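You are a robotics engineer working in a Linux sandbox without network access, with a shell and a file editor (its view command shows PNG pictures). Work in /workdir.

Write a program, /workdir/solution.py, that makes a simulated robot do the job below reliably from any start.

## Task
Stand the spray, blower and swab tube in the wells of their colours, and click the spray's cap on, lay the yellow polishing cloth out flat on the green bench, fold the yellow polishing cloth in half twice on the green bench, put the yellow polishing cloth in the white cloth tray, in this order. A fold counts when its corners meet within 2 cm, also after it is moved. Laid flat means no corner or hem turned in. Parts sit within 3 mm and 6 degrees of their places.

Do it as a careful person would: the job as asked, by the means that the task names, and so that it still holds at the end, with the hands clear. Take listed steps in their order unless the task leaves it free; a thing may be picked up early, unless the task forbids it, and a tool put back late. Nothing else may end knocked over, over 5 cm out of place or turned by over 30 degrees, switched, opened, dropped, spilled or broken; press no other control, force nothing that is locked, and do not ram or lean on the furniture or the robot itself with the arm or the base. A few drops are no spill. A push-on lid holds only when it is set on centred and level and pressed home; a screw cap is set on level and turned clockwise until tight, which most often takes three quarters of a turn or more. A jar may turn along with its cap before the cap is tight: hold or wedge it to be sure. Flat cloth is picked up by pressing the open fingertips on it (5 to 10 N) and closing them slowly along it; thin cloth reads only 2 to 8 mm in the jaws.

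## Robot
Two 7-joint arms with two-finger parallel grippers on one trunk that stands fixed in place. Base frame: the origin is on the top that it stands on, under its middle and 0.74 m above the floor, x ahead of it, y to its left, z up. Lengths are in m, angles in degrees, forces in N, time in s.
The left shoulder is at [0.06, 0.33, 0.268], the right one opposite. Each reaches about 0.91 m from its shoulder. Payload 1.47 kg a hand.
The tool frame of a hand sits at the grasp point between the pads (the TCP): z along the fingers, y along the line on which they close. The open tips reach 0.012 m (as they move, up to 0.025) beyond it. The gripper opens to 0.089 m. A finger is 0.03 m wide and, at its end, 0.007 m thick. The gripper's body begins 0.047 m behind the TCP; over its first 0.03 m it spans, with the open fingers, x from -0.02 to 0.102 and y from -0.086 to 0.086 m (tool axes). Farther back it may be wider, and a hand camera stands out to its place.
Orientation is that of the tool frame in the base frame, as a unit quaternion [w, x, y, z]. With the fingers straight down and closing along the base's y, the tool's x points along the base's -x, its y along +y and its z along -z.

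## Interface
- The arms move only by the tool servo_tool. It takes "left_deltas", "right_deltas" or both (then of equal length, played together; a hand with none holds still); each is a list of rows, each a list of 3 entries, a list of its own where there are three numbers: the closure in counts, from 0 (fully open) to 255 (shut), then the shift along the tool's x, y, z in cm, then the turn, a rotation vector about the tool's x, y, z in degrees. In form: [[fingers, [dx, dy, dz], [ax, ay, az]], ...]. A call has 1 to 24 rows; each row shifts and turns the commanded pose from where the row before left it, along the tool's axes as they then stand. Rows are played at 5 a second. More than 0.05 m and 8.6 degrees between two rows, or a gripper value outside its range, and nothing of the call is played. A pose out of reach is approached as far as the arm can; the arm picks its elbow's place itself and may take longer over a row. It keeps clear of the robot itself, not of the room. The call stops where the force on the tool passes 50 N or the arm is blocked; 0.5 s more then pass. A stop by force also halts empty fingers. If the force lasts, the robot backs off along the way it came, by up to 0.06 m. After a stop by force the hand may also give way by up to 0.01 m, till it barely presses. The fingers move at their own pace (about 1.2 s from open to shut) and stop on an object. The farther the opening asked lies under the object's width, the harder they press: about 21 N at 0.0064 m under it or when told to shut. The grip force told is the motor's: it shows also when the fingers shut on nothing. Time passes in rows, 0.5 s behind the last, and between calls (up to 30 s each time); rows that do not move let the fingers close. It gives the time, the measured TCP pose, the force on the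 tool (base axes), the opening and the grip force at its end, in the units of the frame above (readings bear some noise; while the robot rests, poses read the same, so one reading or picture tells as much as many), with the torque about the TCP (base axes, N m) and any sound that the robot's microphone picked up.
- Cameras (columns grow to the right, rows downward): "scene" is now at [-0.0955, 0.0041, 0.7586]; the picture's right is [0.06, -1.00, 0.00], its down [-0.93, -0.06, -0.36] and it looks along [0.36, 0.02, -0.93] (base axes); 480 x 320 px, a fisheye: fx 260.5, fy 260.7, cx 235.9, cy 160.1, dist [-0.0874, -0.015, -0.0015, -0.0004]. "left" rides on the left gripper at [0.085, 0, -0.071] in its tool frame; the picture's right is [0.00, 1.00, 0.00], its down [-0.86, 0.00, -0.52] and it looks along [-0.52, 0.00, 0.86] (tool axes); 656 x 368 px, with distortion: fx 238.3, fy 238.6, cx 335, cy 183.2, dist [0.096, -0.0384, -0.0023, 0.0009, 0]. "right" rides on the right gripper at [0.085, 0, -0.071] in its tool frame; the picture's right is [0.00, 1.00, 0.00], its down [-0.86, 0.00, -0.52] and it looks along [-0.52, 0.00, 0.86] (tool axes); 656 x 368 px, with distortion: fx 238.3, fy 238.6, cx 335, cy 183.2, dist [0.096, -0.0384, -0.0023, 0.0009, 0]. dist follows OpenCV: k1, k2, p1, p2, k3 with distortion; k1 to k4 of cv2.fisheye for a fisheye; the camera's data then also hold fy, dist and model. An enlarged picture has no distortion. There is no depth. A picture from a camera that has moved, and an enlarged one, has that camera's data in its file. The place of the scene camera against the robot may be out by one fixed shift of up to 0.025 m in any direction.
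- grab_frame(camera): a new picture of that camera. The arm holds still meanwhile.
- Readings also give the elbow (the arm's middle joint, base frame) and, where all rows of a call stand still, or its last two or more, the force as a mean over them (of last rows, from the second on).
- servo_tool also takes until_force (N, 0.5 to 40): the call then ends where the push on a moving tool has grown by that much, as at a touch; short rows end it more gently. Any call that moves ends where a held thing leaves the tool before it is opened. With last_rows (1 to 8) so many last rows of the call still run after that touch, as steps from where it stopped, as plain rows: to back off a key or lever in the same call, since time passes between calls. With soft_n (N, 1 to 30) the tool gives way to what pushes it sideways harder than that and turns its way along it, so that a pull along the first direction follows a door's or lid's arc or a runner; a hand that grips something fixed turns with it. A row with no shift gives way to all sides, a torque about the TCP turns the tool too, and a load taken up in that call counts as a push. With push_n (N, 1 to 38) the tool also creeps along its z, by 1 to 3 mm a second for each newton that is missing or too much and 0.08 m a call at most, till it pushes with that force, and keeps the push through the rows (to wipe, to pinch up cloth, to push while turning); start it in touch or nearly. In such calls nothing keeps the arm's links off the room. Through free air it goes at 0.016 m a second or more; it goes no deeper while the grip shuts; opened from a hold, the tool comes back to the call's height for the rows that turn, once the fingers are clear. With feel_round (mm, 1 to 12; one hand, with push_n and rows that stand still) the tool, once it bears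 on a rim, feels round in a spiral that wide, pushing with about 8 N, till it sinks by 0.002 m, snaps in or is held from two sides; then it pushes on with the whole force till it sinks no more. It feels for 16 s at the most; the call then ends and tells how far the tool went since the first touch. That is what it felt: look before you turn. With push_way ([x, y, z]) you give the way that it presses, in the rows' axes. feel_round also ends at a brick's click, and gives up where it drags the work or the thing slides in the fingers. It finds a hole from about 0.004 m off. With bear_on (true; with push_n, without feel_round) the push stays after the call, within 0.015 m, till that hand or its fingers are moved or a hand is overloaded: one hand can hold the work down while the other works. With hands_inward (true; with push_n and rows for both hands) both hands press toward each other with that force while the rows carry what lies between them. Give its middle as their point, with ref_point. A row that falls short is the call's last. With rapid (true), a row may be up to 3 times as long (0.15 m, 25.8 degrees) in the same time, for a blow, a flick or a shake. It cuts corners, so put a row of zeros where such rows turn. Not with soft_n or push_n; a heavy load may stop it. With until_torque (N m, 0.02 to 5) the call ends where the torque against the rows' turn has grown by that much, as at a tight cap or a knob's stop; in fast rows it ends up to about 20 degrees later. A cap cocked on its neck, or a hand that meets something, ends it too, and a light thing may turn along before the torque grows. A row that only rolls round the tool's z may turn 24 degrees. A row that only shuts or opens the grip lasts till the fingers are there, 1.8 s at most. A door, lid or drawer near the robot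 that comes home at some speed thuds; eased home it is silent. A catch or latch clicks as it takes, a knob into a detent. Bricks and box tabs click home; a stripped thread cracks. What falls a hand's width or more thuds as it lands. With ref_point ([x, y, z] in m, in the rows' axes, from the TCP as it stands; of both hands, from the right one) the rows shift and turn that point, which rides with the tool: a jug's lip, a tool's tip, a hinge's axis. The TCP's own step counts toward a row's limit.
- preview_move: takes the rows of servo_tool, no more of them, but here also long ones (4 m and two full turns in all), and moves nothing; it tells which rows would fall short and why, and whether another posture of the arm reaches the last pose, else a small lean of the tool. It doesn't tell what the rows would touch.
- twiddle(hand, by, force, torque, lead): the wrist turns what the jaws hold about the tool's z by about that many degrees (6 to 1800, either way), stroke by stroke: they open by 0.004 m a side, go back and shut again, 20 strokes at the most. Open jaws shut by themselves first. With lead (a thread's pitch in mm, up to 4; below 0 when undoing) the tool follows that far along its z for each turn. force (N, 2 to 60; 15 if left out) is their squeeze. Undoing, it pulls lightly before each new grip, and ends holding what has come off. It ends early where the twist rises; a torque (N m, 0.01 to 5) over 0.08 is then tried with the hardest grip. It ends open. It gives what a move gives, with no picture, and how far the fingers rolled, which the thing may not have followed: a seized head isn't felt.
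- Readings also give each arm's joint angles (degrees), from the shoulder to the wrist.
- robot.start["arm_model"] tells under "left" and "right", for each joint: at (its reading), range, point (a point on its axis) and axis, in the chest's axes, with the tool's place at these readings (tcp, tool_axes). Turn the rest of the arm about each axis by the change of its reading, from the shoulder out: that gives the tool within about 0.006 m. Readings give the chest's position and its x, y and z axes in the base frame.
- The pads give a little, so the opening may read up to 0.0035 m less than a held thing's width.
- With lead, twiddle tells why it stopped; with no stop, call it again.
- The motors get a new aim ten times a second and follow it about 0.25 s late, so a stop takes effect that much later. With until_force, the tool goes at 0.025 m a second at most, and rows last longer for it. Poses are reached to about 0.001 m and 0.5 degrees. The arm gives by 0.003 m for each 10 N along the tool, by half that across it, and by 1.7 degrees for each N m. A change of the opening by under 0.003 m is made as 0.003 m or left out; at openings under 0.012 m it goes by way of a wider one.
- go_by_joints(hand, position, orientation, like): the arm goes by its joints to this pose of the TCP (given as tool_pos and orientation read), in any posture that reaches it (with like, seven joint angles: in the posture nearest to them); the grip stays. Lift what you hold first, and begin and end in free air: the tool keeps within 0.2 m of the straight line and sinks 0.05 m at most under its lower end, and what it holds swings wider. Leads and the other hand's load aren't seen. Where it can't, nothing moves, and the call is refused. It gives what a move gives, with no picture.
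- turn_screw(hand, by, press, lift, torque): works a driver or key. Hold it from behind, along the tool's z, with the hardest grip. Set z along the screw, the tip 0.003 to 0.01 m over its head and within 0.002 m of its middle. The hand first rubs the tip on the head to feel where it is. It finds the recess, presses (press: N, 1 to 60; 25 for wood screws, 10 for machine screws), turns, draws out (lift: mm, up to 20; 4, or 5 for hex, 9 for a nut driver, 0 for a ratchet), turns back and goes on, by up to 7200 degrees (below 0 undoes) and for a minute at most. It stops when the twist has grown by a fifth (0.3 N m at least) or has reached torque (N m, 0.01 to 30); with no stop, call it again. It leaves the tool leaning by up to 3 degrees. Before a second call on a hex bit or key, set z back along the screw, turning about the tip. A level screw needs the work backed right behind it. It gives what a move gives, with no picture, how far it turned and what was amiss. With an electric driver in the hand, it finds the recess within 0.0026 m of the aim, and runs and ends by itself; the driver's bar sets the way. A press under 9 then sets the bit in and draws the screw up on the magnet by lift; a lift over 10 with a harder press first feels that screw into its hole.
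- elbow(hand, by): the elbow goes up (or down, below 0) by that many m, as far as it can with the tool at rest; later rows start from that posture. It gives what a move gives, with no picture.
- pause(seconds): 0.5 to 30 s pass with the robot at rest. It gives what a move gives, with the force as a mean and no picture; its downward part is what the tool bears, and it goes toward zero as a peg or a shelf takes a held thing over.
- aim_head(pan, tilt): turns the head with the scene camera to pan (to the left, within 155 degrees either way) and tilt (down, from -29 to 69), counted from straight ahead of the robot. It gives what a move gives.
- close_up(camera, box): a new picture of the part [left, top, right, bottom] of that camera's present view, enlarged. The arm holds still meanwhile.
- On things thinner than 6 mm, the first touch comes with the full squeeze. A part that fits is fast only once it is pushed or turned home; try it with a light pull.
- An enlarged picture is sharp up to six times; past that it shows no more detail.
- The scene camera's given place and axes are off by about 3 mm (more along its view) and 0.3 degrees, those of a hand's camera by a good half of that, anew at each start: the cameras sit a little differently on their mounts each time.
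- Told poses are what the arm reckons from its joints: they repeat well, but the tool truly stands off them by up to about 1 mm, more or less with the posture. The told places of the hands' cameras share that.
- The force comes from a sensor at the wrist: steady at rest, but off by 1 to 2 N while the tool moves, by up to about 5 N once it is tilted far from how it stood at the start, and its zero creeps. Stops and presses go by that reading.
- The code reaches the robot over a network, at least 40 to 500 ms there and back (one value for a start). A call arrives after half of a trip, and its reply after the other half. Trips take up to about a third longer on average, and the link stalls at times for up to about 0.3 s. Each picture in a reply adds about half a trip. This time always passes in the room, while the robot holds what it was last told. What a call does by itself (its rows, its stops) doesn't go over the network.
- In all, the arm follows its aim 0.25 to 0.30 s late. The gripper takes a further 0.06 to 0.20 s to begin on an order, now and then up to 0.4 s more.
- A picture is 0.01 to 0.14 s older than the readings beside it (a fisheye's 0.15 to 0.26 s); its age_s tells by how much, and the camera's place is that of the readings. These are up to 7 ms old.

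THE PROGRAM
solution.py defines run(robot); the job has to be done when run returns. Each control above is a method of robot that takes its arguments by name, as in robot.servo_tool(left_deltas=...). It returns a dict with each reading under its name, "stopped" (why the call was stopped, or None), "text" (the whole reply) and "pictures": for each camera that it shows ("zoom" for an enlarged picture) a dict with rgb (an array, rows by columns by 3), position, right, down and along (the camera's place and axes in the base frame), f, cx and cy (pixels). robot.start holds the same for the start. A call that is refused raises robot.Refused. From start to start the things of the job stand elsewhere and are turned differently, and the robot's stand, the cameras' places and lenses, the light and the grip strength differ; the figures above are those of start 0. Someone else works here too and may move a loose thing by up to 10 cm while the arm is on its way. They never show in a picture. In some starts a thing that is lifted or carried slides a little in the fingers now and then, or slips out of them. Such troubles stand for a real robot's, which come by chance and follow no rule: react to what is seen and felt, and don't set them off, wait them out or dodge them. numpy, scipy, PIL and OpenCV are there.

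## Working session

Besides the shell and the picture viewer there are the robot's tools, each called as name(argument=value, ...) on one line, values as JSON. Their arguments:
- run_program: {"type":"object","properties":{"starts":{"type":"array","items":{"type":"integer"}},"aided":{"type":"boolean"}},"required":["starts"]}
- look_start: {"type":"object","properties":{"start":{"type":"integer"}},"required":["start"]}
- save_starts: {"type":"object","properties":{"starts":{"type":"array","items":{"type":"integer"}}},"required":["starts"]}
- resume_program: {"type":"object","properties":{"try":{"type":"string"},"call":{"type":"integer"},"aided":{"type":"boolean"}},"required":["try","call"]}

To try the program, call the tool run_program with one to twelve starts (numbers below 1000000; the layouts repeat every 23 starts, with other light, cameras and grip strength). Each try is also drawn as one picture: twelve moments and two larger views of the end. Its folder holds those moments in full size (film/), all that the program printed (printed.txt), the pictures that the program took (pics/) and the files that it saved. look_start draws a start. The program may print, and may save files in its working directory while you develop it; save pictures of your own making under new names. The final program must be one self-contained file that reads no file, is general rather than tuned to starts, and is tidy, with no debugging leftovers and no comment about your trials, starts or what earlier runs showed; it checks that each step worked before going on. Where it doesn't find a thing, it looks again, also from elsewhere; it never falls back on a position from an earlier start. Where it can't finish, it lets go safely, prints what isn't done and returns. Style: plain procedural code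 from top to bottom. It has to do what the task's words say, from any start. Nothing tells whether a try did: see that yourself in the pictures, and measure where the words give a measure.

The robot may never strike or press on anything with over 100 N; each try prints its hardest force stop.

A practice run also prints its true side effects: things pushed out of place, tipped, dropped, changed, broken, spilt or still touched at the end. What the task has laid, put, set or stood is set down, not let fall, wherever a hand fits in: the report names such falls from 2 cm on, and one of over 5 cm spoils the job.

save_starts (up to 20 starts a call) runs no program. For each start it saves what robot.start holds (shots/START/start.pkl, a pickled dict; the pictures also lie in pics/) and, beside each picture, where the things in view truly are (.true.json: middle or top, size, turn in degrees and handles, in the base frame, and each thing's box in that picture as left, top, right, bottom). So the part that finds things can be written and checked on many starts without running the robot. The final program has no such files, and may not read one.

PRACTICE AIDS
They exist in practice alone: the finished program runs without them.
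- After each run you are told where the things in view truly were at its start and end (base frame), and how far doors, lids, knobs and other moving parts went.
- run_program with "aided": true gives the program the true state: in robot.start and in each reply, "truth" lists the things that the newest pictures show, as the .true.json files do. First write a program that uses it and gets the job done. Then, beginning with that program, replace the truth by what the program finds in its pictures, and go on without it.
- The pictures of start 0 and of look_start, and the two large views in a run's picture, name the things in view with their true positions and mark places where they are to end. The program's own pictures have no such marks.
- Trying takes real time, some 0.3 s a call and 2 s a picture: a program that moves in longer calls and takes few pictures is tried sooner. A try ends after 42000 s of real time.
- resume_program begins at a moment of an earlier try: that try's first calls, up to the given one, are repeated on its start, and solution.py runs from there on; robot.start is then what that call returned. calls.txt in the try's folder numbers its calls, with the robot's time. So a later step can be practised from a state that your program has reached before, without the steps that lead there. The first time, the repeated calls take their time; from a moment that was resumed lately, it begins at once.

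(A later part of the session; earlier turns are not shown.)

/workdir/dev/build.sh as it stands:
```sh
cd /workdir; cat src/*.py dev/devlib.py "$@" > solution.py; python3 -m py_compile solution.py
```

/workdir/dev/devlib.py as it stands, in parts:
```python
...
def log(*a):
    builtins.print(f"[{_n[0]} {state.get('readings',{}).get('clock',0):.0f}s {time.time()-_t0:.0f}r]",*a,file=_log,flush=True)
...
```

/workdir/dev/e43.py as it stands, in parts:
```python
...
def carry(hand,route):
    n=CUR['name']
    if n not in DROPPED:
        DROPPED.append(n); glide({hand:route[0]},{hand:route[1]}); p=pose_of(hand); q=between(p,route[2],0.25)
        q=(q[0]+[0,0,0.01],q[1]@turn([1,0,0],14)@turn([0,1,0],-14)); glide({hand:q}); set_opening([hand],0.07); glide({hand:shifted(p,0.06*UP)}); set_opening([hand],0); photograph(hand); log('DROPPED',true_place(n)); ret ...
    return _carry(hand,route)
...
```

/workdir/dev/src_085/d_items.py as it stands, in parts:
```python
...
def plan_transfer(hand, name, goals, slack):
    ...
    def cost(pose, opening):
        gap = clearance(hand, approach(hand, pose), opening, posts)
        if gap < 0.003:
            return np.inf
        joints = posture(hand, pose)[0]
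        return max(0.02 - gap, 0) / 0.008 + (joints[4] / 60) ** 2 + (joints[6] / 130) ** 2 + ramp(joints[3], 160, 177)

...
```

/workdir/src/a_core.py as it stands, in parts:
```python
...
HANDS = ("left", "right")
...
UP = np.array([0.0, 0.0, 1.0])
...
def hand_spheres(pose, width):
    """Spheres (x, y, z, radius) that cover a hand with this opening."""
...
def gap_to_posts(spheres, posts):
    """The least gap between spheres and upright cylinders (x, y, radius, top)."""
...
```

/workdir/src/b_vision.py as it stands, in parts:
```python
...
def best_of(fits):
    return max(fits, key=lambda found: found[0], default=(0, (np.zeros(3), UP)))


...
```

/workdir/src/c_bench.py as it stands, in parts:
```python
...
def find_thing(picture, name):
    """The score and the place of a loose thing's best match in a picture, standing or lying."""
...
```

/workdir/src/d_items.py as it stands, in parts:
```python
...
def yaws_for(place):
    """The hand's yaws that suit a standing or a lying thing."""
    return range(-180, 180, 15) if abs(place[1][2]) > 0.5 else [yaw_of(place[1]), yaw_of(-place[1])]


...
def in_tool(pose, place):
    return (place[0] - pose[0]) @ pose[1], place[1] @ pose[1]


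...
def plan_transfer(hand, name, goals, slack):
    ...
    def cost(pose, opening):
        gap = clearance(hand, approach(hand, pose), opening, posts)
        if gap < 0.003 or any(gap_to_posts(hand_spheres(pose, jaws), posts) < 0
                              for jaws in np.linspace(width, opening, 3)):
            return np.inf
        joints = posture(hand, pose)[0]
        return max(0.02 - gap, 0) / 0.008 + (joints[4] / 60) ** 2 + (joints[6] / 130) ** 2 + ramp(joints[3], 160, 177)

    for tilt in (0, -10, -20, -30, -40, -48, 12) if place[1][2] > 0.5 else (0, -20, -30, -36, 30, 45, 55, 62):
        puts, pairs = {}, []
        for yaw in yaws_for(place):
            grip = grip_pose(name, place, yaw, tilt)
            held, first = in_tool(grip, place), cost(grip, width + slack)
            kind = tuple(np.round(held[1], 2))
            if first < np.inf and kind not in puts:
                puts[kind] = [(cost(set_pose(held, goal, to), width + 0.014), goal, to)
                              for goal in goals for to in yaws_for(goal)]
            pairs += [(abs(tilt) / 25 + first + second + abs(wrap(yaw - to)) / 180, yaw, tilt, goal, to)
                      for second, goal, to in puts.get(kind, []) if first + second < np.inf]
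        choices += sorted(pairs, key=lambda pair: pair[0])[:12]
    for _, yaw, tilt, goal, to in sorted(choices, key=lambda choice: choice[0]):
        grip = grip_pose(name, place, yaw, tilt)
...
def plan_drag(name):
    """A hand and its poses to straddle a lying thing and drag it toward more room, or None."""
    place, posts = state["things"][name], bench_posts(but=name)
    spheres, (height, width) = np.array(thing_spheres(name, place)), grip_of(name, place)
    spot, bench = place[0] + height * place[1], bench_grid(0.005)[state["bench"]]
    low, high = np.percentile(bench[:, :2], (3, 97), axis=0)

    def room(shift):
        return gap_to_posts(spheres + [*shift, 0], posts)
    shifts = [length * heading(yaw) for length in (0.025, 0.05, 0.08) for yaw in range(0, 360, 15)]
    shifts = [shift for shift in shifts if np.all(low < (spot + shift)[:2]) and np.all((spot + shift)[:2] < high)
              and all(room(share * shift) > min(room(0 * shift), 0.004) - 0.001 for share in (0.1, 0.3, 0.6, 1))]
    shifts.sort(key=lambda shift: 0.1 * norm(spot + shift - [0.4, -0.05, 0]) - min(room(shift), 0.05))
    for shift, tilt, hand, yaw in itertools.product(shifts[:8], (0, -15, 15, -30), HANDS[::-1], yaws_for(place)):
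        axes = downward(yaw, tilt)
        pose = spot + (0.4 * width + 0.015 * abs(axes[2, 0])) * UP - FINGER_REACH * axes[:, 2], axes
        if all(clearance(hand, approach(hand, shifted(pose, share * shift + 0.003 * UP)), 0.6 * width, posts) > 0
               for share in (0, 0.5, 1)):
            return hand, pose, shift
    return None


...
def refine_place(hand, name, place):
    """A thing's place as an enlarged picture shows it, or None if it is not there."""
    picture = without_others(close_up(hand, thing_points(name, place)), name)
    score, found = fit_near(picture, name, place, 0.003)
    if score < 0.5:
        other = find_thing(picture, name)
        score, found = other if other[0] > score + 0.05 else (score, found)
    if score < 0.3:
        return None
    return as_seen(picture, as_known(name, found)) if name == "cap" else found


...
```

```bash
cd /workdir; kill -- -$(cat /tmp/bash_jobs.1000/f8e1d052135b/pid); python3 - <<'P'
p='src/d_items.py'; s=open(p).read()
s=s.replace('''        if gap < 0.003 or any(gap_to_posts(hand_spheres(pose, jaws), posts) < 0
                              for jaws in np.linspace(width, opening, 3)):
            return np.inf
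''','''        if gap < 0.003:
            return np.inf
''')
s=s.replace('''            held, first = in_tool(grip, place), cost(grip, width + slack)
''','''            if any(gap_to_posts(hand_spheres(grip, width + more), posts) < 0 for more in (0.004, slack / 2)):
                continue  # something else would be caught between the jaws
            held, first = in_tool(grip, place), cost(grip, width + slack)
''')
s=s.replace('''        other = find_thing(picture, name)
        score, found = other if other[0] > score + 0.05 else (score, found)
''','''        score, found = best_of([(score, found), find_thing(picture, name)])
''')
open(p,'w').write(s)
P
(timeout 100 python3 -u dev/plantest.py std > /tmp/std2.txt & timeout 170 python3 dev/plantest.py lie 1 > /tmp/lie1.txt; wait); diff <(sed 's/ [0-9]*$//' /tmp/std.txt) <(sed 's/ [0-9]*$//' /tmp/std2.txt); grep -c . /tmp/lie1.txt; grep "FAIL\|LOOP\|drag" /tmp/lie1.txt | cut -c1-200
```

```text
23
2 spray [ 0.18 -0.38] -11 gap 0.004 ['FAIL'] 0
7 spray [ 0.23 -0.44] 0 gap 0.005 ['FAIL'] 0
17 cap [ 0.2  -0.24] -96 gap 0.009 ['FAIL'] 1bash: kill: (-18583) - No such process
```

```bash
cd /workdir; sed -i 's/^    if abs(state\[.things.\]\[name\]\[1\]\[2\])<.5 and name not in DRAGGED and plan_drag(name):/    if False:/; s/q\[1\]@turn(\[1,0,0\],14)@turn(\[0,1,0\],-14))/q[1]@turn([1,0,0],-9)@turn([0,1,0],-9))/; s/q\[0\]+\[0,0,0.01\]/q[0]-[0,0,0.01]/' dev/e43.py; sh dev/build.sh dev/clothlog.py dev/hooks.py dev/e43.py; cat > dev/it.sh <<'E'
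cd /workdir; for d in runs/$1_*; do echo "=== $d"; grep -v "touch$\|line_up\|ELBOW\|search_for\|transfer\|set_cap_on" $d/log.txt | sed -E 's/ [0-9]+s [0-9]+r\]/]/; s/, /,/g; s/([0-9]\.[0-9]{2})[0-9]+/\1/g; s/0\./\./g; s/believed //; s/\[\.0,\.0,1\.0\]/UP/g' | cut -c1-130 ; done
E
```

```text
(no output)
```

run_program(starts=[8,10,15,22], aided=true)

```text
start 8: the program ran to its end; ended at 312 s after 189 calls; force stops 0; side effects: none; picture: runs/087_start8/film.png
truly, at the start (base frame, m): cleaner spray middle [0.206, -0.312, 0.055], turned 63.0 degrees; dust blower middle [0.328, -0.324, 0.063], turned -52.0 degrees; swab tube middle [0.465, -0.325, 0.045], turned -62.0 degrees; spray cap middle [0.138, -0.251, 0.015], turned 120.0 degrees; yellow polishing cloth middle [0.368, 0.213, 0.02], its own corners [[0.439, 0.17, 0.001], [0.473, 0.241, 0.009], [0.273, 0.253, 0.001], [0.362, 0.115, 0.001]], 23% lying open; green bench top [0.21, 0.05, 0.0], turned 90.0 degrees; white cloth tray top [0.43, -0.17, 0.004], turned 90.0 degrees; white cloth tray middle [0.43, -0.17, 0.013], turned 90.0 degrees
truly, at the end (base frame, m): cleaner spray middle [0.165, -0.37, 0.017], turned 149.0 degrees; dust blower middle [0.241, -0.136, 0.068], turned -26.0 degrees; swab tube middle [0.241, -0.075, 0.05], turned -15.0 degrees; spray cap middle [0.138, -0.251, 0.015], turned 120.0 degrees; yellow polishing cloth middle [0.368, 0.213, 0.02], its own corners [[0.439, 0.17, 0.001], [0.473, 0.241, 0.009], [0.273, 0.253, 0.001], [0.362, 0.115, 0.001]], 23% lying open; green bench top [0.21, 0.05, 0.0], turned 90.0 degrees; white cloth tray top [0.43, -0.17, 0.004], turned 90.0 degrees; red test lead middle [0.258, 0.66, 0.003]; red plug middle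 [0.131, 0.634, 0.006], turned 90.0 degrees; red plug middle [0.131, 0.686, 0.006], turned 90.0 degrees; yellow test lead middle [0.258, 0.776, 0.003]; yellow plug middle [0.134, 0.75, 0.006], turned 90.0 degrees; white cloth tray middle [0.43, -0.17, 0.013], turned 90.0 degrees; yellow plug middle [0.134, 0.802, 0.006], turned 90.0 degrees
Not done: putting the spray in its place, as there is no room to grip the spray.
Not done: putting the cap in its place, as the spray is not in its well.

start 10: the program ran to its end; ended at 436 s after 289 calls; force stops 0; side effects: pl blower on the floor; picture: runs/087_start10/film.png
truly, at the start (base frame, m): cleaner spray middle [0.314, -0.363, 0.055], turned -36.0 degrees; dust blower middle [0.551, -0.38, 0.063], turned -41.0 degrees; swab tube middle [0.482, -0.378, 0.045], turned -113.0 degrees; spray cap middle [0.38, -0.385, 0.015], turned -95.0 degrees; yellow polishing cloth middle [0.341, 0.171, 0.017], its own corners [[0.399, 0.141, 0.001], [0.453, 0.197, 0.004], [0.281, 0.252, 0.001], [0.294, 0.036, 0.002]], 26% lying open; green bench top [0.21, 0.0, 0.0], turned 90.0 degrees; white cloth tray top [0.43, -0.22, 0.004], turned 90.0 degrees; white cloth tray middle [0.43, -0.22, 0.013], turned 90.0 degrees
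truly, at the end (base frame, m): cleaner spray middle [0.24, -0.25, 0.06], turned 137.0 degrees; dust blower middle [0.298, -0.401, -0.718], turned -76.0 degrees; swab tube middle [0.241, -0.124, 0.05], turned -114.0 degrees; spray cap middle [0.24, -0.25, 0.106], turned -141.0 degrees; yellow polishing cloth middle [0.341, 0.171, 0.017], its own corners [[0.399, 0.141, 0.001], [0.453, 0.197, 0.004], [0.281, 0.252, 0.001], [0.294, 0.036, 0.002]], 26% lying open; green bench top [0.21, 0.0, 0.0], turned 90.0 degrees; white cloth tray top [0.43, -0.22, 0.004], turned 90.0 degrees; red test lead middle [0.258, 0.61, 0.003]; red plug middle [0.131, 0.584, 0.006], turned 90.0 degrees; yellow test lead middle [0.258, 0.726, 0.003]; red plug middle [0.131, 0.636, 0.006], turned 90.0 degrees; yellow plug middle [0.134, 0.7, 0.006], turned 90.0 degrees; white cloth tray middle [0.43, -0.22, 0.013], turned 90.0 degrees; yellow plug middle [0.134, 0.752, 0.006], turned 90.0 degrees
truly, parts that move: door lever turns from 0 (shut) to 40 (open) degrees: -0 at the start, -0 to -0 on the way, -0 at the end
Not done: putting the blower in its place, as the blower was not found.

start 15: the program ran to its end; ended at 392 s after 253 calls; force stops 0; side effects: pl spray on the floor; picture: runs/087_start15/film.png
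truly, at the start (base frame, m): cleaner spray middle [0.407, -0.381, 0.055], turned -20.0 degrees; dust blower middle [0.265, -0.335, 0.063], turned -97.0 degrees; swab tube middle [0.572, -0.363, 0.045], turned 146.0 degrees; spray cap middle [0.152, -0.19, 0.015], turned -116.0 degrees; yellow polishing cloth middle [0.319, 0.168, 0.018], its own corners [[0.377, 0.161, 0.001], [0.421, 0.212, 0.02], [0.227, 0.181, 0.001], [0.326, 0.053, 0.001]], 22% lying open; green bench top [0.21, 0.0, 0.0], turned 90.0 degrees; white cloth tray top [0.43, -0.22, 0.004], turned 90.0 degrees; white cloth tray middle [0.43, -0.22, 0.013], turned 90.0 degrees
truly, at the end (base frame, m): cleaner spray middle [0.412, -0.65, -0.723], turned 165.0 degrees; dust blower middle [0.24, -0.185, 0.068], turned -125.0 degrees; swab tube middle [0.239, -0.125, 0.05], turned -179.0 degrees; spray cap middle [0.152, -0.19, 0.015], turned -116.0 degrees; yellow polishing cloth middle [0.319, 0.168, 0.018], its own corners [[0.377, 0.161, 0.001], [0.422, 0.211, 0.019], [0.227, 0.181, 0.001], [0.326, 0.053, 0.001]], 22% lying open; green bench top [0.21, 0.0, 0.0], turned 90.0 degrees; white cloth tray top [0.43, -0.22, 0.004], turned 90.0 degrees; red test lead middle [0.258, 0.61, 0.003]; red plug middle [0.131, 0.584, 0.006], turned 90.0 degrees; yellow test lead middle [0.258, 0.726, 0.003]; red plug middle [0.131, 0.636, 0.006], turned 90.0 degrees; yellow plug middle [0.134, 0.7, 0.006], turned 90.0 degrees; white cloth tray middle [0.43, -0.22, 0.013], turned 90.0 degrees; yellow plug middle [0.134, 0.752, 0.006], turned 90.0 degrees
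Not done: putting the spray in its place, as the spray was not found.
Not done: putting the cap in its place, as the spray is not in its well.

start 22: the program ran to its end; ended at 635 s after 358 calls; force stops 0; side effects: none; picture: runs/087_start22/film.png
truly, at the start (base frame, m): cleaner spray middle [0.569, -0.364, 0.055], turned 28.0 degrees; dust blower middle [0.422, -0.403, 0.063], turned 28.0 degrees; swab tube middle [0.178, -0.277, 0.045], turned 138.0 degrees; spray cap middle [0.501, -0.374, 0.015], turned -35.0 degrees; yellow polishing cloth middle [0.297, 0.14, 0.019], its own corners [[0.353, 0.09, 0.001], [0.406, 0.147, 0.013], [0.221, 0.222, 0.001], [0.261, 0.034, 0.001]], 22% lying open; green bench top [0.21, 0.0, 0.0], turned 90.0 degrees; white cloth tray top [0.43, -0.22, 0.004], turned 90.0 degrees; white cloth tray middle [0.43, -0.22, 0.013], turned 90.0 degrees
truly, at the end (base frame, m): cleaner spray middle [0.241, -0.25, 0.06], turned -69.0 degrees; dust blower middle [0.24, -0.185, 0.068], turned 66.0 degrees; swab tube middle [0.24, -0.126, 0.05], turned 87.0 degrees; spray cap middle [0.241, -0.25, 0.106], turned 12.0 degrees; yellow polishing cloth middle [0.297, 0.14, 0.019], its own corners [[0.353, 0.09, 0.001], [0.406, 0.147, 0.013], [0.221, 0.222, 0.001], [0.261, 0.034, 0.001]], 22% lying open; green bench top [0.21, 0.0, 0.0], turned 90.0 degrees; white cloth tray top [0.43, -0.22, 0.004], turned 90.0 degrees; red test lead middle [0.258, 0.61, 0.003]; red plug middle [0.131, 0.584, 0.006], turned 90.0 degrees; yellow test lead middle [0.258, 0.726, 0.003]; red plug middle [0.131, 0.636, 0.006], turned 90.0 degrees; yellow plug middle [0.134, 0.7, 0.006], turned 90.0 degrees; white cloth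 tray middle [0.43, -0.22, 0.013], turned 90.0 degrees; yellow plug middle [0.134, 0.752, 0.006], turned 90.0 degrees
```

```bash
cd /workdir; sh dev/it.sh 087
```

```text
=== runs/087_start10
[10] spray ([.31,-.36,.0],UP) true ([.31,-.36,.05],0) plan (right,15,-20,15)
[25] DROPPED ([.25,-.41,.01],90)
[29] spray ([.28,-.37,.01],[-.59,-.80,.0]) true ([.25,-.41,.01],90) plan (right,53.57,30,-15)([.32,-.01,.0],UP)
[35] spray ([.25,-.34,.01],[-.83,-.55,.0]) true ([.21,-.37,.01],90) plan (right,33.67,-30,-44.09)([.41,-.01,.01],[-.71,.69,-.0])
[52] spray ([.42,-.01,.01],[-.72,.69,.0]) true ([.38,.02,.01],90) plan (right,136.3,-20,165)([.32,-.01,.0],UP)
[69] spray ([.31,-.00,.0],UP) true ([.31,-.00,.05],0) plan (right,30,-20,30)
[88] home spray ([.23,-.25,.06],0)
[88] blower ([.55,-.38,.0],UP) true ([.55,-.38,.06],0) plan (right,45,-10,45)
[104] DROPPED ([.29,-.40,-.71],91)
[125] TROUBLE the blower was not found
[125] swab tube ([.48,-.37,.0],UP) true ([.48,-.37,.04],0) plan (right,15,-10,15)
[141] DROPPED ([.45,-.35,.04],0)
[145] swab tube ([.44,-.35,.0],UP) true ([.45,-.35,.04],0) plan (right,15,-10,15)
[163] home swab tube ([.24,-.12,.05],0)
[163] cap ([.38,-.38,.0],UP) true ([.38,-.38,.01],0) plan (right,30,-20,30)
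[171] as_seen .76 1.01  ([.38,-.38,.01],0)
[180] DROPPED ([.36,-.37,.08],12)
[184] cap ([.28,-.34,.0],UP) true ([.36,-.37,.08],12) plan (right,30,-20,30)
[190] as_seen .75 .24 flip ([.36,-.37,.08],12)
[191] cap ([.28,-.35,.03],[-.0,-.0,-1.0]) true ([.36,-.37,.08],12) plan (left,45,-36,-131.3)([.50,.18,.01],[-.66,-.75,-.0])
[200] as_seen -.47 .23  ([.36,-.37,.08],12)
[210] cap ([.51,.17,.01],[-.68,-.72,.0]) true ([.50,.16,.01],90) plan (right,46.77,55,45)([.35,-.01,.0],UP)
[219] as_seen .4 .88  ([.50,.16,.01],90)
[223] cap ([.51,.17,.01],[-.70,-.71,.0]) true ([.50,.16,.01],90) plan (right,45.51,55,75)([.41,-.01,.0],UP)
[230] as_seen .39 .9  ([.50,.16,.01],90)
[240] cap ([.40,-.00,.0],UP) true ([.40,-.00,.01],0) plan (right,30,-20,30)
[248] as_seen .76 1.11  ([.40,-.00,.01],0)
[267] home cap ([.24,-.25,.10],0)
[287] TROUBLE the blower was not found
=== runs/087_start15
[12] spray ([.40,-.38,.0],UP) true ([.40,-.38,.05],0) plan (right,30,-20,30)
[27] DROPPED ([.41,-.65,-.72],90)
[48] TROUBLE the spray was not found
[48] blower ([.26,-.33,.0],UP) true ([.26,-.33,.06],0) plan (right,15,-20,15)
[64] DROPPED ([.20,-.30,.02],91)
[68] blower ([.26,-.32,.02],[-.90,.42,.0]) true ([.20,-.30,.02],91) plan (right,-24.86,-30,-3.07)([.49,.07,.02],[-.86,.50,-.0])
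[84] blower ([.49,.07,.02],[-.86,.50,.0]) true ([.44,.10,.02],91) plan (right,149.7,-30,150)([.41,-.01,.0],UP)
[102] blower ([.40,-.00,.0],UP) true ([.41,-.01,.06],0) plan (right,45,-10,45)
[122] blower ([.40,-.01,.0],UP) true ([.40,-.00,.06],0) plan (right,45,-10,45)
[141] home blower ([.24,-.18,.06],0)
[141] swab tube ([.57,-.36,.0],UP) true ([.57,-.36,.04],0) plan (right,60,-10,75)
[157] DROPPED ([.45,-.35,.01],89)
[161] swab tube ([.49,-.34,.01],[-.97,-.22,.0]) true ([.45,-.35,.01],89) plan None
[161] plan_drag (swab tube) -> (right,([.44,-.35,.05],[]),[-.02,-.04,.0])
[171] swab tube ([.47,-.38,.01],[-.97,-.24,.0]) true ([.43,-.39,.01],89) plan (right,13.97,0,41.35)([.59,.13,.01],[-.75,-.66,-.0])
[187] swab tube ([.59,.13,.01],[-.75,-.66,.0]) true ([.55,.10,.01],89) plan (right,41.33,55,45)([.35,-.01,.0],UP)
[205] swab tube ([.34,-.01,.0],UP) true ([.34,-.01,.04],0) plan (right,75,-10,75)
[224] home swab tube ([.23,-.12,.05],0)
[224] spray ([.10,-.22,.0],UP) true ([.41,-.65,-.72],90) plan (right,60,-48,-60)
[251] TROUBLE the spray was not found
=== runs/087_start22
[12] spray ([.56,-.36,.0],UP) true ([.56,-.36,.05],0) plan (right,15,-20,15)
[27] DROPPED ([.55,-.33,.01],90)
[31] spray ([.50,-.35,.01],[.93,.36,.0]) true ([.55,-.33,.01],90) plan None
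[31] plan_drag (spray) -> (right,([.56,-.33,.05],[]),[.02,-.07,.0])
[41] spray ([.40,-.40,.01],[.94,.31,.0]) true ([.57,-.41,.01],90) plan None
[41] plan_drag (spray) -> (right,([.46,-.38,.05],[]),[.07,-.02,.0])
[51] spray ([.53,-.40,.0],UP) true ([.58,-.41,.01],90) plan (right,15,-20,15)
[55] spray ([.53,-.43,.01],[.93,.35,.0]) true ([.58,-.41,.01],90) plan (right,2.85,-20,-60)([.41,-.01,.0],UP)
[71] spray ([.41,-.01,.0],UP) true ([.41,-.01,.05],0) plan (right,30,-20,30)
[91] home spray ([.24,-.24,.06],0)
[91] blower ([.42,-.40,.0],UP) true ([.42,-.40,.06],0) plan (right,30,-10,30)
[107] DROPPED ([.34,-.39,.02],91)
[111] blower ([.40,-.38,.02],[-.99,-.09,.0]) true ([.34,-.39,.02],91) plan (right,5.46,0,37.97)([.51,.02,.02],[-.78,-.61,-.0])
[127] blower ([.51,.03,.02],[-.79,-.61,.0]) true ([.46,-.00,.02],91) plan (right,37.75,0,37.97)([.51,.02,.02],[-.78,-.61,-.0])
[145] blower ([.51,.02,.02],[-.79,-.60,.0]) true ([.46,-.01,.02],91) plan (right,37.16,0,37.97)([.51,.02,.02],[-.78,-.61,-.0])
[162] blower ([.52,.02,.02],[-.79,-.60,.0]) true ([.47,-.01,.02],91) plan (right,37.45,0,37.97)([.51,.02,.02],[-.78,-.61,-.0])
[179] blower ([.51,.02,.02],[-.78,-.61,.0]) true ([.46,-.01,.02],91) plan (right,37.85,55,60)([.35,.02,.0],UP)
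[196] blower ([.34,.01,.0],UP) true ([.35,.02,.06],0) plan (right,45,-10,45)
[216] home blower ([.24,-.18,.06],0)
[216] swab tube ([.17,-.27,.0],UP) true ([.17,-.27,.04],0) plan (right,-60,-48,75)
[232] DROPPED ([.14,-.19,.01],89)
[236] swab tube ([.15,-.23,.01],[-.20,.97,.0]) true ([.14,-.19,.01],89) plan (right,101.7,-20,150)([.41,-.01,.0],UP)
[252] swab tube ([.40,-.00,.0],UP) true ([.40,-.01,.04],0) plan (right,75,-10,75)
[272] home swab tube ([.24,-.12,.05],0)
[272] cap ([.53,-.41,.01],[-.23,.97,.0]) true ([.53,-.39,.01],0) plan (right,103.4,-36,150)([.41,.05,.0],UP)
[279] as_seen .56 .97  ([.53,-.39,.01],0)
[280] cap ([.53,-.39,.0],UP) true ([.53,-.39,.01],0) plan (right,30,-20,30)
[287] as_seen .75 .99  ([.53,-.39,.01],0)
[296] DROPPED ([.47,-.36,.01],90)
[300] cap ([.48,-.36,.01],[-1.0,.00,.0]) true ([.47,-.36,.01],90) plan (right,-.25,0,-3.78)([.54,.04,.01],[-.85,.51,-.0])
[306] as_seen -.35 .49  ([.47,-.36,.01],90)
[316] cap ([.54,.03,.01],[-.85,.51,.0]) true ([.52,.04,.01],90) plan (right,149.3,-36,150)([.41,.05,.0],UP)
[323] as_seen .88 1.05  ([.52,.04,.01],90)
[333] cap ([.41,.05,.0],UP) true ([.41,.04,.01],0) plan (right,30,-20,30)
[341] as_seen .75 1.14  ([.41,.04,.01],0)
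[355] home cap ([.24,-.25,.10],0)
=== runs/087_start8
[8] spray ([.20,-.31,.0],UP) true ([.20,-.31,.05],0) plan (right,30,-30,30)
[23] DROPPED ([.16,-.37,.01],90)
[27] spray ([.19,-.32,.01],[-.55,-.83,.0]) true ([.16,-.37,.01],90) plan None
[27] plan_drag (spray) -> (left,([.16,-.36,.05],[]),[.04,.02,.0])
[29] TROUBLE go_by_joints was refused: it found no way there; nothing moved
[29] blower ([.32,-.32,.0],UP) true ([.32,-.32,.06],0) plan (right,30,-10,30)
[45] DROPPED ([.24,-.34,.02],91)
[49] blower ([.29,-.30,.02],[-.79,-.61,.0]) true ([.24,-.34,.02],91) plan (right,37.73,-20,64.09)([.25,.07,.02],[-.43,-.89,-.0])
[65] blower ([.25,.07,.02],[-.43,-.90,.0]) true ([.23,.02,.02],91) plan (right,64.35,55,60)([.23,.02,.0],UP)
[83] blower ([.22,.01,.0],UP) true ([.23,.02,.06],0) plan (right,60,0,60)
[102] home blower ([.24,-.13,.06],0)
[102] swab tube ([.46,-.32,.0],UP) true ([.46,-.32,.04],0) plan (right,45,0,75)
[118] DROPPED ([.35,-.30,.01],89)
[122] swab tube ([.39,-.29,.01],[-.99,-.12,.0]) true ([.35,-.30,.01],89) plan None
[122] plan_drag (swab tube) -> (right,([.34,-.30,.05],[]),[.06,-.04,.0])
[132] swab tube ([.46,-.33,.01],[-.99,-.11,.0]) true ([.42,-.34,.01],89) plan (right,6.44,0,-1.21)([.57,-.34,.01],[-.99,.02,-.0])
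[148] swab tube ([.57,-.34,.01],[-.99,.01,.0]) true ([.53,-.34,.01],89) plan (right,-.94,55,0)([.47,-.34,.0],UP)
[165] swab tube ([.46,-.34,.0],UP) true ([.47,-.34,.04],0) plan (right,45,0,75)
[184] home swab tube ([.24,-.07,.05],0)
[184] spray ([.19,-.32,.01],[-.55,-.83,.0]) true ([.16,-.37,.01],90) plan None
[184] plan_drag (spray) -> None
[184] TROUBLE there is no room to grip the spray
```

```bash
cd /workdir; python3 - <<'P'
p='src/d_items.py'; s=open(p).read()
s=s.replace("for shift, tilt, hand, yaw in itertools.product(shifts[:8], (0, -15, 15, -30), HANDS[::-1], yaws_for(place)):","for hand, shift, tilt, yaw in itertools.product(HANDS[::-1], shifts[:12], (0, -15, 15, -30, -45), yaws_for(place)):")
open(p,'w').write(s)
P
sh dev/build.sh dev/clothlog.py dev/hooks.py
```

```text
(no output)
```

run_program(starts=[41,25,46,50,53,59,63,67], aided=true)

```text
start 41: the program ran to its end; ended at 592 s after 326 calls; force stops 0; side effects: none; picture: runs/088_start41/film.png
truly, at the start (base frame, m): cleaner spray middle [0.188, -0.338, 0.055], turned -24.0 degrees; dust blower middle [0.473, -0.451, 0.063], turned -47.0 degrees; swab tube middle [0.31, -0.411, 0.045], turned 64.0 degrees; spray cap middle [0.243, -0.44, 0.015], turned -172.0 degrees; yellow polishing cloth middle [0.316, 0.202, 0.018], its own corners [[0.364, 0.147, 0.001], [0.433, 0.198, 0.01], [0.25, 0.262, 0.014], [0.23, 0.115, 0.001]], 23% lying open; green bench top [0.21, -0.05, 0.0], turned 90.0 degrees; white cloth tray top [0.43, -0.27, 0.004], turned 90.0 degrees; door lever middle [-0.222, -0.661, 0.281], turned to -0.0 degrees (shut 0.0, open 40.0); door middle [-0.222, -0.95, 0.259], turned to 0.0 degrees (shut 0.0, open 100.0); white cloth tray middle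 [0.43, -0.27, 0.013], turned 90.0 degrees
truly, at the end (base frame, m): cleaner spray middle [0.24, -0.299, 0.06], turned -24.0 degrees; dust blower middle [0.24, -0.236, 0.068], turned -47.0 degrees; swab tube middle [0.24, -0.176, 0.05], turned 124.0 degrees; spray cap middle [0.24, -0.299, 0.106], turned -173.0 degrees; yellow polishing cloth middle [0.438, -0.27, 0.008], its own corners [[0.527, -0.343, 0.006], [0.522, -0.344, 0.018], [0.526, -0.34, 0.005], [0.528, -0.337, 0.006]], 26% lying open; green bench top [0.21, -0.05, 0.0], turned 90.0 degrees; white cloth tray top [0.43, -0.27, 0.004], turned 90.0 degrees; red test lead middle [0.258, 0.56, 0.003]; yellow test lead middle [0.258, 0.676, 0.003]; red plug middle [0.131, 0.534, 0.006], turned 90.0 degrees; red plug middle [0.131, 0.586, 0.006], turned 90.0 degrees; yellow plug middle [0.134, 0.65, 0.006], turned 90.0 degrees; white cloth tray middle [0.43, -0.27, 0.013], turned 90.0 degrees; yellow plug middle [0.134, 0.702, 0.006], turned 90.0 degrees
truly, parts that move: door lever turns from 0 (shut) to 40 (open) degrees: -0 at the start, -0 to -0 on the way, -0 at the end; door turns from 0 (shut) to 100 (open) degrees: 0 at the start, 0 to 0 on the way, 0 at the end

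start 25: the program ran to its end; ended at 860 s after 419 calls; force stops 0; side effects: none; picture: runs/088_start25/film.png
truly, at the start (base frame, m): dust blower middle [0.295, -0.39, 0.063], turned 153.0 degrees; swab tube middle [0.532, -0.383, 0.045], turned 157.0 degrees; spray cap middle [0.069, -0.17, 0.015], turned -158.0 degrees; yellow polishing cloth middle [0.242, 0.122, 0.019], its own corners [[0.308, 0.08, 0.001], [0.344, 0.151, 0.007], [0.171, 0.181, 0.011], [0.197, 0.02, 0.001]], 20% lying open; green bench top [0.21, 0.0, 0.0], turned 90.0 degrees; white cloth tray top [0.43, -0.22, 0.004], turned 90.0 degrees; white cloth tray middle [0.43, -0.22, 0.013], turned 90.0 degrees
truly, at the end (base frame, m): cleaner spray middle [0.24, -0.25, 0.06], turned -98.0 degrees; dust blower middle [0.24, -0.186, 0.068], turned 153.0 degrees; swab tube middle [0.24, -0.125, 0.05], turned -173.0 degrees; spray cap middle [0.24, -0.25, 0.106], turned -166.0 degrees; yellow polishing cloth middle [0.442, -0.222, 0.008], its own corners [[0.531, -0.291, 0.005], [0.532, -0.291, 0.007], [0.532, -0.292, 0.008], [0.529, -0.29, 0.013]], 27% lying open; green bench top [0.21, 0.0, 0.0], turned 90.0 degrees; white cloth tray top [0.43, -0.22, 0.004], turned 90.0 degrees; red test lead middle [0.258, 0.61, 0.003]; red plug middle [0.131, 0.584, 0.006], turned 90.0 degrees; yellow test lead middle [0.258, 0.726, 0.003]; red plug middle [0.131, 0.636, 0.006], turned 90.0 degrees; yellow plug middle [0.134, 0.7, 0.006], turned 90.0 degrees; white cloth tray middle [0.43, -0.22, 0.013], turned 90.0 degrees; yellow plug middle [0.134, 0.752, 0.006], turned 90.0 degrees

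start 46: the program ran to its end; ended at 705 s after 361 calls; force stops 0; side effects: none; picture: runs/088_start46/film.png
truly, at the start (base frame, m): cleaner spray middle [0.187, -0.299, 0.055], turned -18.0 degrees; dust blower middle [0.369, -0.332, 0.063], turned -144.0 degrees; swab tube middle [0.44, -0.323, 0.045], turned -63.0 degrees; spray cap middle [0.25, -0.308, 0.015], turned 83.0 degrees; yellow polishing cloth middle [0.266, 0.229, 0.017], its own corners [[0.305, 0.191, 0.001], [0.375, 0.208, 0.018], [0.203, 0.335, 0.002], [0.173, 0.137, 0.001]], 25% lying open; green bench top [0.21, 0.05, 0.0], turned 90.0 degrees; white cloth tray top [0.43, -0.17, 0.004], turned 90.0 degrees; white cloth tray middle [0.43, -0.17, 0.013], turned 90.0 degrees
truly, at the end (base frame, m): cleaner spray middle [0.24, -0.2, 0.06], turned -16.0 degrees; dust blower middle [0.24, -0.135, 0.068], turned -144.0 degrees; swab tube middle [0.24, -0.075, 0.05], turned -33.0 degrees; spray cap middle [0.24, -0.2, 0.106], turned 77.0 degrees; yellow polishing cloth middle [0.432, -0.172, 0.008], its own corners [[0.524, -0.238, 0.006], [0.521, -0.238, 0.005], [0.522, -0.24, 0.013], [0.524, -0.24, 0.007]], 26% lying open; green bench top [0.21, 0.05, 0.0], turned 90.0 degrees; white cloth tray top [0.43, -0.17, 0.004], turned 90.0 degrees; red test lead middle [0.258, 0.66, 0.003]; red plug middle [0.131, 0.634, 0.006], turned 90.0 degrees; red plug middle [0.131, 0.686, 0.006], turned 90.0 degrees; yellow test lead middle [0.258, 0.776, 0.003]; yellow plug middle [0.134, 0.75, 0.006], turned 90.0 degrees; white cloth tray middle [0.43, -0.17, 0.013], turned 90.0 degrees; yellow plug middle [0.134, 0.802, 0.006], turned 90.0 degrees
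Not done: putting the cap in its place, as there is no room to grip the cap.

start 50: the program ran to its end; ended at 604 s after 278 calls; force stops 0; side effects: none; picture: runs/088_start50/film.png
truly, at the start (base frame, m): cleaner spray middle [0.206, -0.367, 0.055], turned 13.0 degrees; dust blower middle [0.444, -0.379, 0.063], turned -36.0 degrees; swab tube middle [0.188, -0.285, 0.045], turned -39.0 degrees; spray cap middle [0.548, -0.372, 0.015], turned 70.0 degrees; yellow polishing cloth middle [0.316, 0.126, 0.017], its own corners [[0.398, 0.088, 0.001], [0.425, 0.158, 0.005], [0.233, 0.17, 0.002], [0.275, 0.018, 0.001]], 26% lying open; green bench top [0.21, 0.0, 0.0], turned 90.0 degrees; white cloth tray top [0.43, -0.22, 0.004], turned 90.0 degrees; white cloth tray middle [0.43, -0.22, 0.013], turned 90.0 degrees
truly, at the end (base frame, m): cleaner spray middle [0.24, -0.25, 0.06], turned 11.0 degrees; dust blower middle [0.241, -0.185, 0.068], turned -35.0 degrees; swab tube middle [0.24, -0.126, 0.05], turned 96.0 degrees; spray cap middle [0.24, -0.25, 0.108], turned 32.0 degrees; yellow polishing cloth middle [0.386, 0.173, 0.002], its own corners [[0.203, 0.022, 0.002], [0.205, 0.312, 0.001], [0.565, 0.329, 0.001], [0.57, 0.049, 0.001]], 98% lying open; green bench top [0.21, 0.0, 0.0], turned 90.0 degrees; white cloth tray top [0.43, -0.22, 0.004], turned 90.0 degrees; red test lead middle [0.258, 0.61, 0.003]; red plug middle [0.131, 0.584, 0.006], turned 90.0 degrees; yellow test lead middle [0.258, 0.726, 0.003]; red plug middle [0.131, 0.636, 0.006], turned 90.0 degrees; yellow plug middle [0.134, 0.7, 0.006], turned 90.0 degrees; white cloth tray middle [0.43, -0.22, 0.013], turned 90.0 degrees; yellow plug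 middle [0.134, 0.752, 0.006], turned 90.0 degrees
Not done: putting the cap in its place, as there is no room to grip the cap.
Not done: folding and stowing the cloth, as go_by_joints was refused: it found no way there; nothing moved.

start 53: the program ran to its end; ended at 403 s after 264 calls; force stops 0; side effects: none; picture: runs/088_start53/film.png
truly, at the start (base frame, m): cleaner spray middle [0.22, -0.389, 0.055], turned -165.0 degrees; dust blower middle [0.318, -0.434, 0.063], turned 100.0 degrees; swab tube middle [0.41, -0.426, 0.045], turned -177.0 degrees; spray cap middle [0.473, -0.419, 0.015], turned -123.0 degrees; yellow polishing cloth middle [0.186, 0.088, 0.017], its own corners [[0.227, 0.045, 0.001], [0.296, 0.068, 0.018], [0.121, 0.181, 0.002], [0.093, -0.009, 0.001]], 26% lying open; green bench top [0.16, -0.05, 0.0], turned 90.0 degrees; white cloth tray top [0.38, -0.27, 0.004], turned 90.0 degrees; white cloth tray middle [0.38, -0.27, 0.013], turned 90.0 degrees
truly, at the end (base frame, m): cleaner spray middle [0.19, -0.3, 0.06], turned -165.0 degrees; dust blower middle [0.19, -0.235, 0.068], turned 100.0 degrees; swab tube middle [0.19, -0.175, 0.05], turned -131.0 degrees; yellow polishing cloth middle [0.383, 0.119, 0.002], its own corners [[0.24, 0.306, 0.001], [0.527, 0.304, 0.007], [0.527, -0.064, 0.001], [0.238, -0.067, 0.001]], 97% lying open; green bench top [0.16, -0.05, 0.0], turned 90.0 degrees; white cloth tray top [0.38, -0.27, 0.004], turned 90.0 degrees; red test lead middle [0.208, 0.56, 0.003]; yellow test lead middle [0.208, 0.676, 0.003]; white cloth tray middle [0.38, -0.27, 0.013], turned 90.0 degrees; red plug middle [0.081, 0.534, 0.006], turned 90.0 degrees; red plug middle [0.081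, 0.586, 0.006], turned 90.0 degrees; yellow plug middle [0.084, 0.65, 0.006], turned 90.0 degrees; yellow plug middle [0.084, 0.702, 0.006], turned 90.0 degrees
Not done: folding and stowing the cloth, as go_by_joints was refused: it found no way there; nothing moved.

start 59: the program crashed; ended at 51 s after 38 calls; force stops 0; side effects: pl blower is still touched; picture: runs/088_start59/film.png
truly, at the start (base frame, m): cleaner spray middle [0.143, -0.244, 0.055], turned 142.0 degrees; dust blower middle [0.244, -0.405, 0.063], turned -87.0 degrees; swab tube middle [0.5, -0.373, 0.045], turned -116.0 degrees; spray cap middle [0.353, -0.387, 0.015], turned -30.0 degrees; yellow polishing cloth middle [0.266, 0.172, 0.018], its own corners [[0.313, 0.148, 0.001], [0.369, 0.2, 0.018], [0.167, 0.227, 0.002], [0.212, 0.079, 0.001]], 22% lying open; green bench top [0.21, 0.0, 0.0], turned 90.0 degrees; white cloth tray top [0.43, -0.22, 0.004], turned 90.0 degrees; white cloth tray middle [0.43, -0.22, 0.013], turned 90.0 degrees
truly, at the end (base frame, m): cleaner spray middle [0.24, -0.249, 0.06], turned 141.0 degrees; dust blower middle [0.238, -0.401, 0.073], turned -82.0 degrees; swab tube middle [0.5, -0.373, 0.045], turned -116.0 degrees; spray cap middle [0.353, -0.387, 0.015], turned -30.0 degrees; yellow polishing cloth middle [0.266, 0.172, 0.018], its own corners [[0.313, 0.148, 0.001], [0.369, 0.2, 0.018], [0.167, 0.227, 0.002], [0.212, 0.079, 0.001]], 22% lying open; green bench top [0.21, 0.0, 0.0], turned 90.0 degrees; white cloth tray top [0.43, -0.22, 0.004], turned 90.0 degrees; white cloth tray middle [0.43, -0.22, 0.013], turned 90.0 degrees; red test lead middle [0.258, 0.61, 0.003]; yellow test lead middle [0.258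, 0.726, 0.003]
Traceback (most recent call last):
  File "solution.py", line 1863, in run
    undone[f"putting the {name} in its place"] = attempt(put_home, name)
                                                 ~~~~~~~^^^^^^^^^^^^^^^^
  File "solution.py", line 2005, in w
    r=g(*a,**k); f(r,*a); return r
  File "solution.py", line 1834, in attempt
    step(*arguments)
    ~~~~^^^^^^^^^^^^
  File "solution.py", line 2005, in w
    r=g(*a,**k); f(r,*a); return r
  File "solution.py", line 1066, in put_home
    elif transfer(name, plan, feel=attempt % 3 == 2):
         ~~~~~~~~^^^^^^^^^^^^^^^^^^^^^^^^^^^^^^^^^^^
  File "solution.py", line 1918, in wrapper
    r=_f(*a,**k); log(_n,short(a),'->',short(r)); return r
  File "solution.py", line 1043, in transfer
    if carry(hand, [shifted(pose, 0.01 * UP) for pose in route[done::-1]]):
       ~~~~~^^^^^^^^^^^^^^^^^^^^^^^^^^^^^^^^^^^^^^^^^^^^^^^^^^^^^^^^^^^^^^
  File "solution.py", line 966, in carry
    return not (glide({hand: route[0]}, step=0.015) or glide(*({hand: pose} for pose in route[1:]), step=0.025))
                                                       ~~~~~^^^^^^^^^^^^^^^^^^^^^^^^^^^^^^^^^^^^^^^^^^^^^^^^^^^
  File "solution.py", line 224, in glide
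    last = {hand: pose_of(hand) for hand in waypoints[0]}
                                            ~~~~~~~~~^^^
IndexError: tuple index out of range

start 63: the program ran to its end; ended at 912 s after 472 calls; force stops 0; side effects: none; picture: runs/088_start63/film.png
truly, at the start (base frame, m): cleaner spray middle [0.101, -0.21, 0.055], turned 106.0 degrees; dust blower middle [0.357, -0.373, 0.063], turned 86.0 degrees; swab tube middle [0.201, -0.371, 0.045], turned -9.0 degrees; spray cap middle [0.261, -0.353, 0.015], turned 5.0 degrees; yellow polishing cloth middle [0.283, 0.134, 0.019], its own corners [[0.352, 0.101, 0.001], [0.394, 0.172, 0.011], [0.196, 0.188, 0.002], [0.257, 0.045, 0.001]], 24% lying open; green bench top [0.21, 0.0, 0.0], turned 90.0 degrees; white cloth tray top [0.43, -0.22, 0.004], turned 90.0 degrees; white cloth tray middle [0.43, -0.22, 0.013], turned 90.0 degrees
truly, at the end (base frame, m): cleaner spray middle [0.24, -0.25, 0.06], turned 106.0 degrees; dust blower middle [0.24, -0.186, 0.068], turned 86.0 degrees; swab tube middle [0.24, -0.125, 0.05], turned 66.0 degrees; spray cap middle [0.24, -0.25, 0.106], turned 50.0 degrees; yellow polishing cloth middle [0.373, 0.148, 0.003], its own corners [[0.185, 0.021, 0.005], [0.195, 0.292, 0.003], [0.56, 0.295, 0.002], [0.555, 0.005, 0.001]], 95% lying open; green bench top [0.21, 0.0, 0.0], turned 90.0 degrees; white cloth tray top [0.43, -0.22, 0.004], turned 90.0 degrees; red test lead middle [0.258, 0.61, 0.003]; red plug middle [0.131, 0.584, 0.006], turned 90.0 degrees; yellow test lead middle [0.258, 0.726, 0.003]; red plug middle [0.131, 0.636, 0.006], turned 90.0 degrees; yellow plug middle [0.134, 0.7, 0.006], turned 90.0 degrees; white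 cloth tray middle [0.43, -0.22, 0.013], turned 90.0 degrees; yellow plug middle [0.134, 0.752, 0.006], turned 90.0 degrees
Not done: folding and stowing the cloth, as go_by_joints was refused: it found no way there; nothing moved.

start 67: the program ran to its end; ended at 984 s after 476 calls; force stops 0; side effects: none; picture: runs/088_start67/film.png
truly, at the start (base frame, m): cleaner spray middle [0.315, -0.373, 0.055], turned -102.0 degrees; dust blower middle [0.145, -0.223, 0.063], turned 19.0 degrees; swab tube middle [0.537, -0.401, 0.045], turned 49.0 degrees; spray cap middle [0.206, -0.355, 0.015], turned -85.0 degrees; yellow polishing cloth middle [0.302, 0.193, 0.016], its own corners [[0.341, 0.164, 0.001], [0.418, 0.191, 0.008], [0.238, 0.26, 0.001], [0.214, 0.093, 0.001]], 24% lying open; green bench top [0.21, 0.0, 0.0], turned 90.0 degrees; white cloth tray top [0.43, -0.22, 0.004], turned 90.0 degrees; white cloth tray middle [0.43, -0.22, 0.013], turned 90.0 degrees
truly, at the end (base frame, m): cleaner spray middle [0.241, -0.25, 0.06], turned -102.0 degrees; dust blower middle [0.24, -0.185, 0.068], turned 19.0 degrees; swab tube middle [0.241, -0.125, 0.05], turned 79.0 degrees; spray cap middle [0.241, -0.25, 0.106], turned -85.0 degrees; yellow polishing cloth middle [0.434, -0.219, 0.008], its own corners [[0.524, -0.292, 0.01], [0.517, -0.292, 0.019], [0.521, -0.29, 0.007], [0.524, -0.288, 0.009]], 26% lying open; green bench top [0.21, 0.0, 0.0], turned 90.0 degrees; white cloth tray top [0.43, -0.22, 0.004], turned 90.0 degrees; red test lead middle [0.258, 0.61, 0.003]; red plug middle [0.131, 0.584, 0.006], turned 90.0 degrees; yellow test lead middle [0.258, 0.726, 0.003]; red plug middle [0.131, 0.636, 0.006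], turned 90.0 degrees; yellow plug middle [0.134, 0.7, 0.006], turned 90.0 degrees; white cloth tray middle [0.43, -0.22, 0.013], turned 90.0 degrees; yellow plug middle [0.134, 0.752, 0.006], turned 90.0 degrees
```

```bash
cd /workdir; sh dev/sum.sh 088
```

```text
== runs/088_start25 [417 856s 1833r printed: 
 101:0.2 119:0.42 137:0.47 165:0.91/28 stroke stroke stroke stroke stroke stroke 234:0.93/20 turn 264:0.66 294:0.99/4 309:0.99/4 
 310 FLAT [294,369,294,371][475,470] 
 344 FOLD1 [6,367,6,360][362,365] 349:0.51 362:0.51 
 378 FOLD2 [1,4,5,9][6,8] 388:0.26 400:0.26 
 413 END [2,1,6,8][3,7] 417:0.27
== runs/088_start41 [324 588s 1392r printed: 
 100:0.23 118:0.39 145:0.32 174:0.65 201:0.98/7 216:0.98/5 
 217 FLAT [286,369,291,373][467,473] 
 250 FOLD1 [9,364,7,372][367,369] 255:0.51 268:0.51 
 284 FOLD2 [10,13,6,6][8,12] 294:0.26 306:0.27 
 320 END [13,14,4,6][3,15] 324:0.26
== runs/088_start46 [359 701s 1620r printed: Not done: putting the cap in its place, as there is no room to grip the cap. 
 
 94 TROUBLE a move fell short (out of reach) 
 94 TROUBLE there is no room to grip the cap 101:0.25 119:0.54 146:0.66 173:0.79 200:0.88/17 227:0.99/10 stroke 251:1.0/4 
 252 FLAT [293,374,292,376][478,473] 
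 285 FOLD1 [6,366,5,375][372,369] 290:0.51 303:0.51 
 319 FOLD2 [3,8,6,4][7,5] 329:0.27 341:0.26 
 354 END [3,8,6,2][8,4] 359:0.26
== runs/088_start50 [271 599s 1419r printed: Not done: putting the cap in its place, as there is no room to grip the cap. Not done: folding and stowing the cloth, as go_by_joints was refused: it found no way there; nothing moved. 
 
 95 TROUBLE a move fell short (out of reach) 
 95 TROUBLE there is no room to grip the cap 102:0.26 120:0.37 129:miss 154:0.48 168:miss 188:0.55 215:0.59 245:0.98/13 
 247 TROUBLE go_by_joints was refused: it found no way there; nothing moved 251:0.98/13 
 253 TROUBLE go_by_joints was refused: it found no way there; nothing moved 257:0.98/13 
 259 TROUBLE go_by_joints was refused: it found no way there; nothing moved 263:0.98/13 
 265 TROUBLE go_by_joints was refused: it found no way there; nothing moved 269:0.98/13 
 271 TROUBLE go_by_joints was refused: it found no way there; nothing moved
== runs/088_start53 [257 398s 755r printed: Not done: folding and stowing the cloth, as go_by_joints was refused: it found no way there; nothing moved. 
 67:fail-swab  114:0.26 132:0.31 159:0.61 186:0.97/8 
 197 TROUBLE go_by_joints was refused: it found no way there; nothing moved 201:0.97/8 
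 212 TROUBLE go_by_joints was refused: it found no way there; nothing moved 216:0.97/8 
 227 TROUBLE go_by_joints was refused: it found no way there; nothing moved 231:0.97/8 
 242 TROUBLE go_by_joints was refused: it found no way there; nothing moved 246:0.97/9 
 257 TROUBLE go_by_joints was refused: it found no way there; nothing moved
 
 37 STOP servo_tool stopped in row 2 (right hand): the held thing left the tool
== runs/088_start63 [465 909s 2427r printed: Not done: folding and stowing the cloth, as go_by_joints was refused: it found no way there; nothing moved. 
 99:0.24 117:0.39 131:miss 151:0.59 178:0.52 192:miss 212:0.61 227:miss 247:0.48 
 261 STOP servo_tool stopped in row 6 (right hand): the held thing left the tool 
 263 set_down ({'left': (-1,0),'right': (1,0)},) the cloth slipped from the fingers 275:0.28 293:0.33 302:miss 
 316 set_down ({'right': (-1,0),'left': (1,0)},) the cloth slipped from the fingers 328:0.28 347:0.43 374:0.69 403:0.92/14 stroke stroke stroke 
 441 TROUBLE go_by_joints was refused: it found no way there; nothing moved 445:0.95/13 
 447 TROUBLE go_by_joints was refused: it found no way there; nothing moved 451:0.95/13 
 453 TROUBLE go_by_joints was refused: it found no way there; nothing moved 457:0.95/13 
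 459 TROUBLE go_by_joints was refused: it found no way there; nothing moved 463:0.95/13 
 465 TROUBLE go_by_joints was refused: it found no way there; nothing moved
== runs/088_start67 [474 979s 2173r printed: 
 92:0.24 112:0.42 
 127 STOP servo_tool stopped in row 21 (left hand): the held thing left the tool 
 127 set_down ({'right': (-1,0),'left': (1,0)},) a move fell short (stopped in row 21 (left hand): the held thing l 140:0.23 
 148 STOP servo_tool stopped in row 5 (left hand): the held thing left the tool 
 148 set_down ({'left': (-1,180)},) a move fell short (stopped in row 5 (left hand): the held thing left the tool;  156:0.22 174:0.44 201:0.91/27 stroke stroke stroke stroke stroke 261:0.92/26 turn 291:0.65 319:0.96/5 334:0.96/5 
 335 FLAT [289,369,288,369][472,465] 
 369 FOLD1 [14,362,5,369][364,367] 374:0.51 387:0.51 
 403 FOLD2 [13,16,6,6][6,13] 413:0.26 425:0.27 432:left_at_edge True 435:clamp False 0.0391 447:0.27 457:0.27 
 470 END [11,13,4,4][5,13] 474:0.26
```

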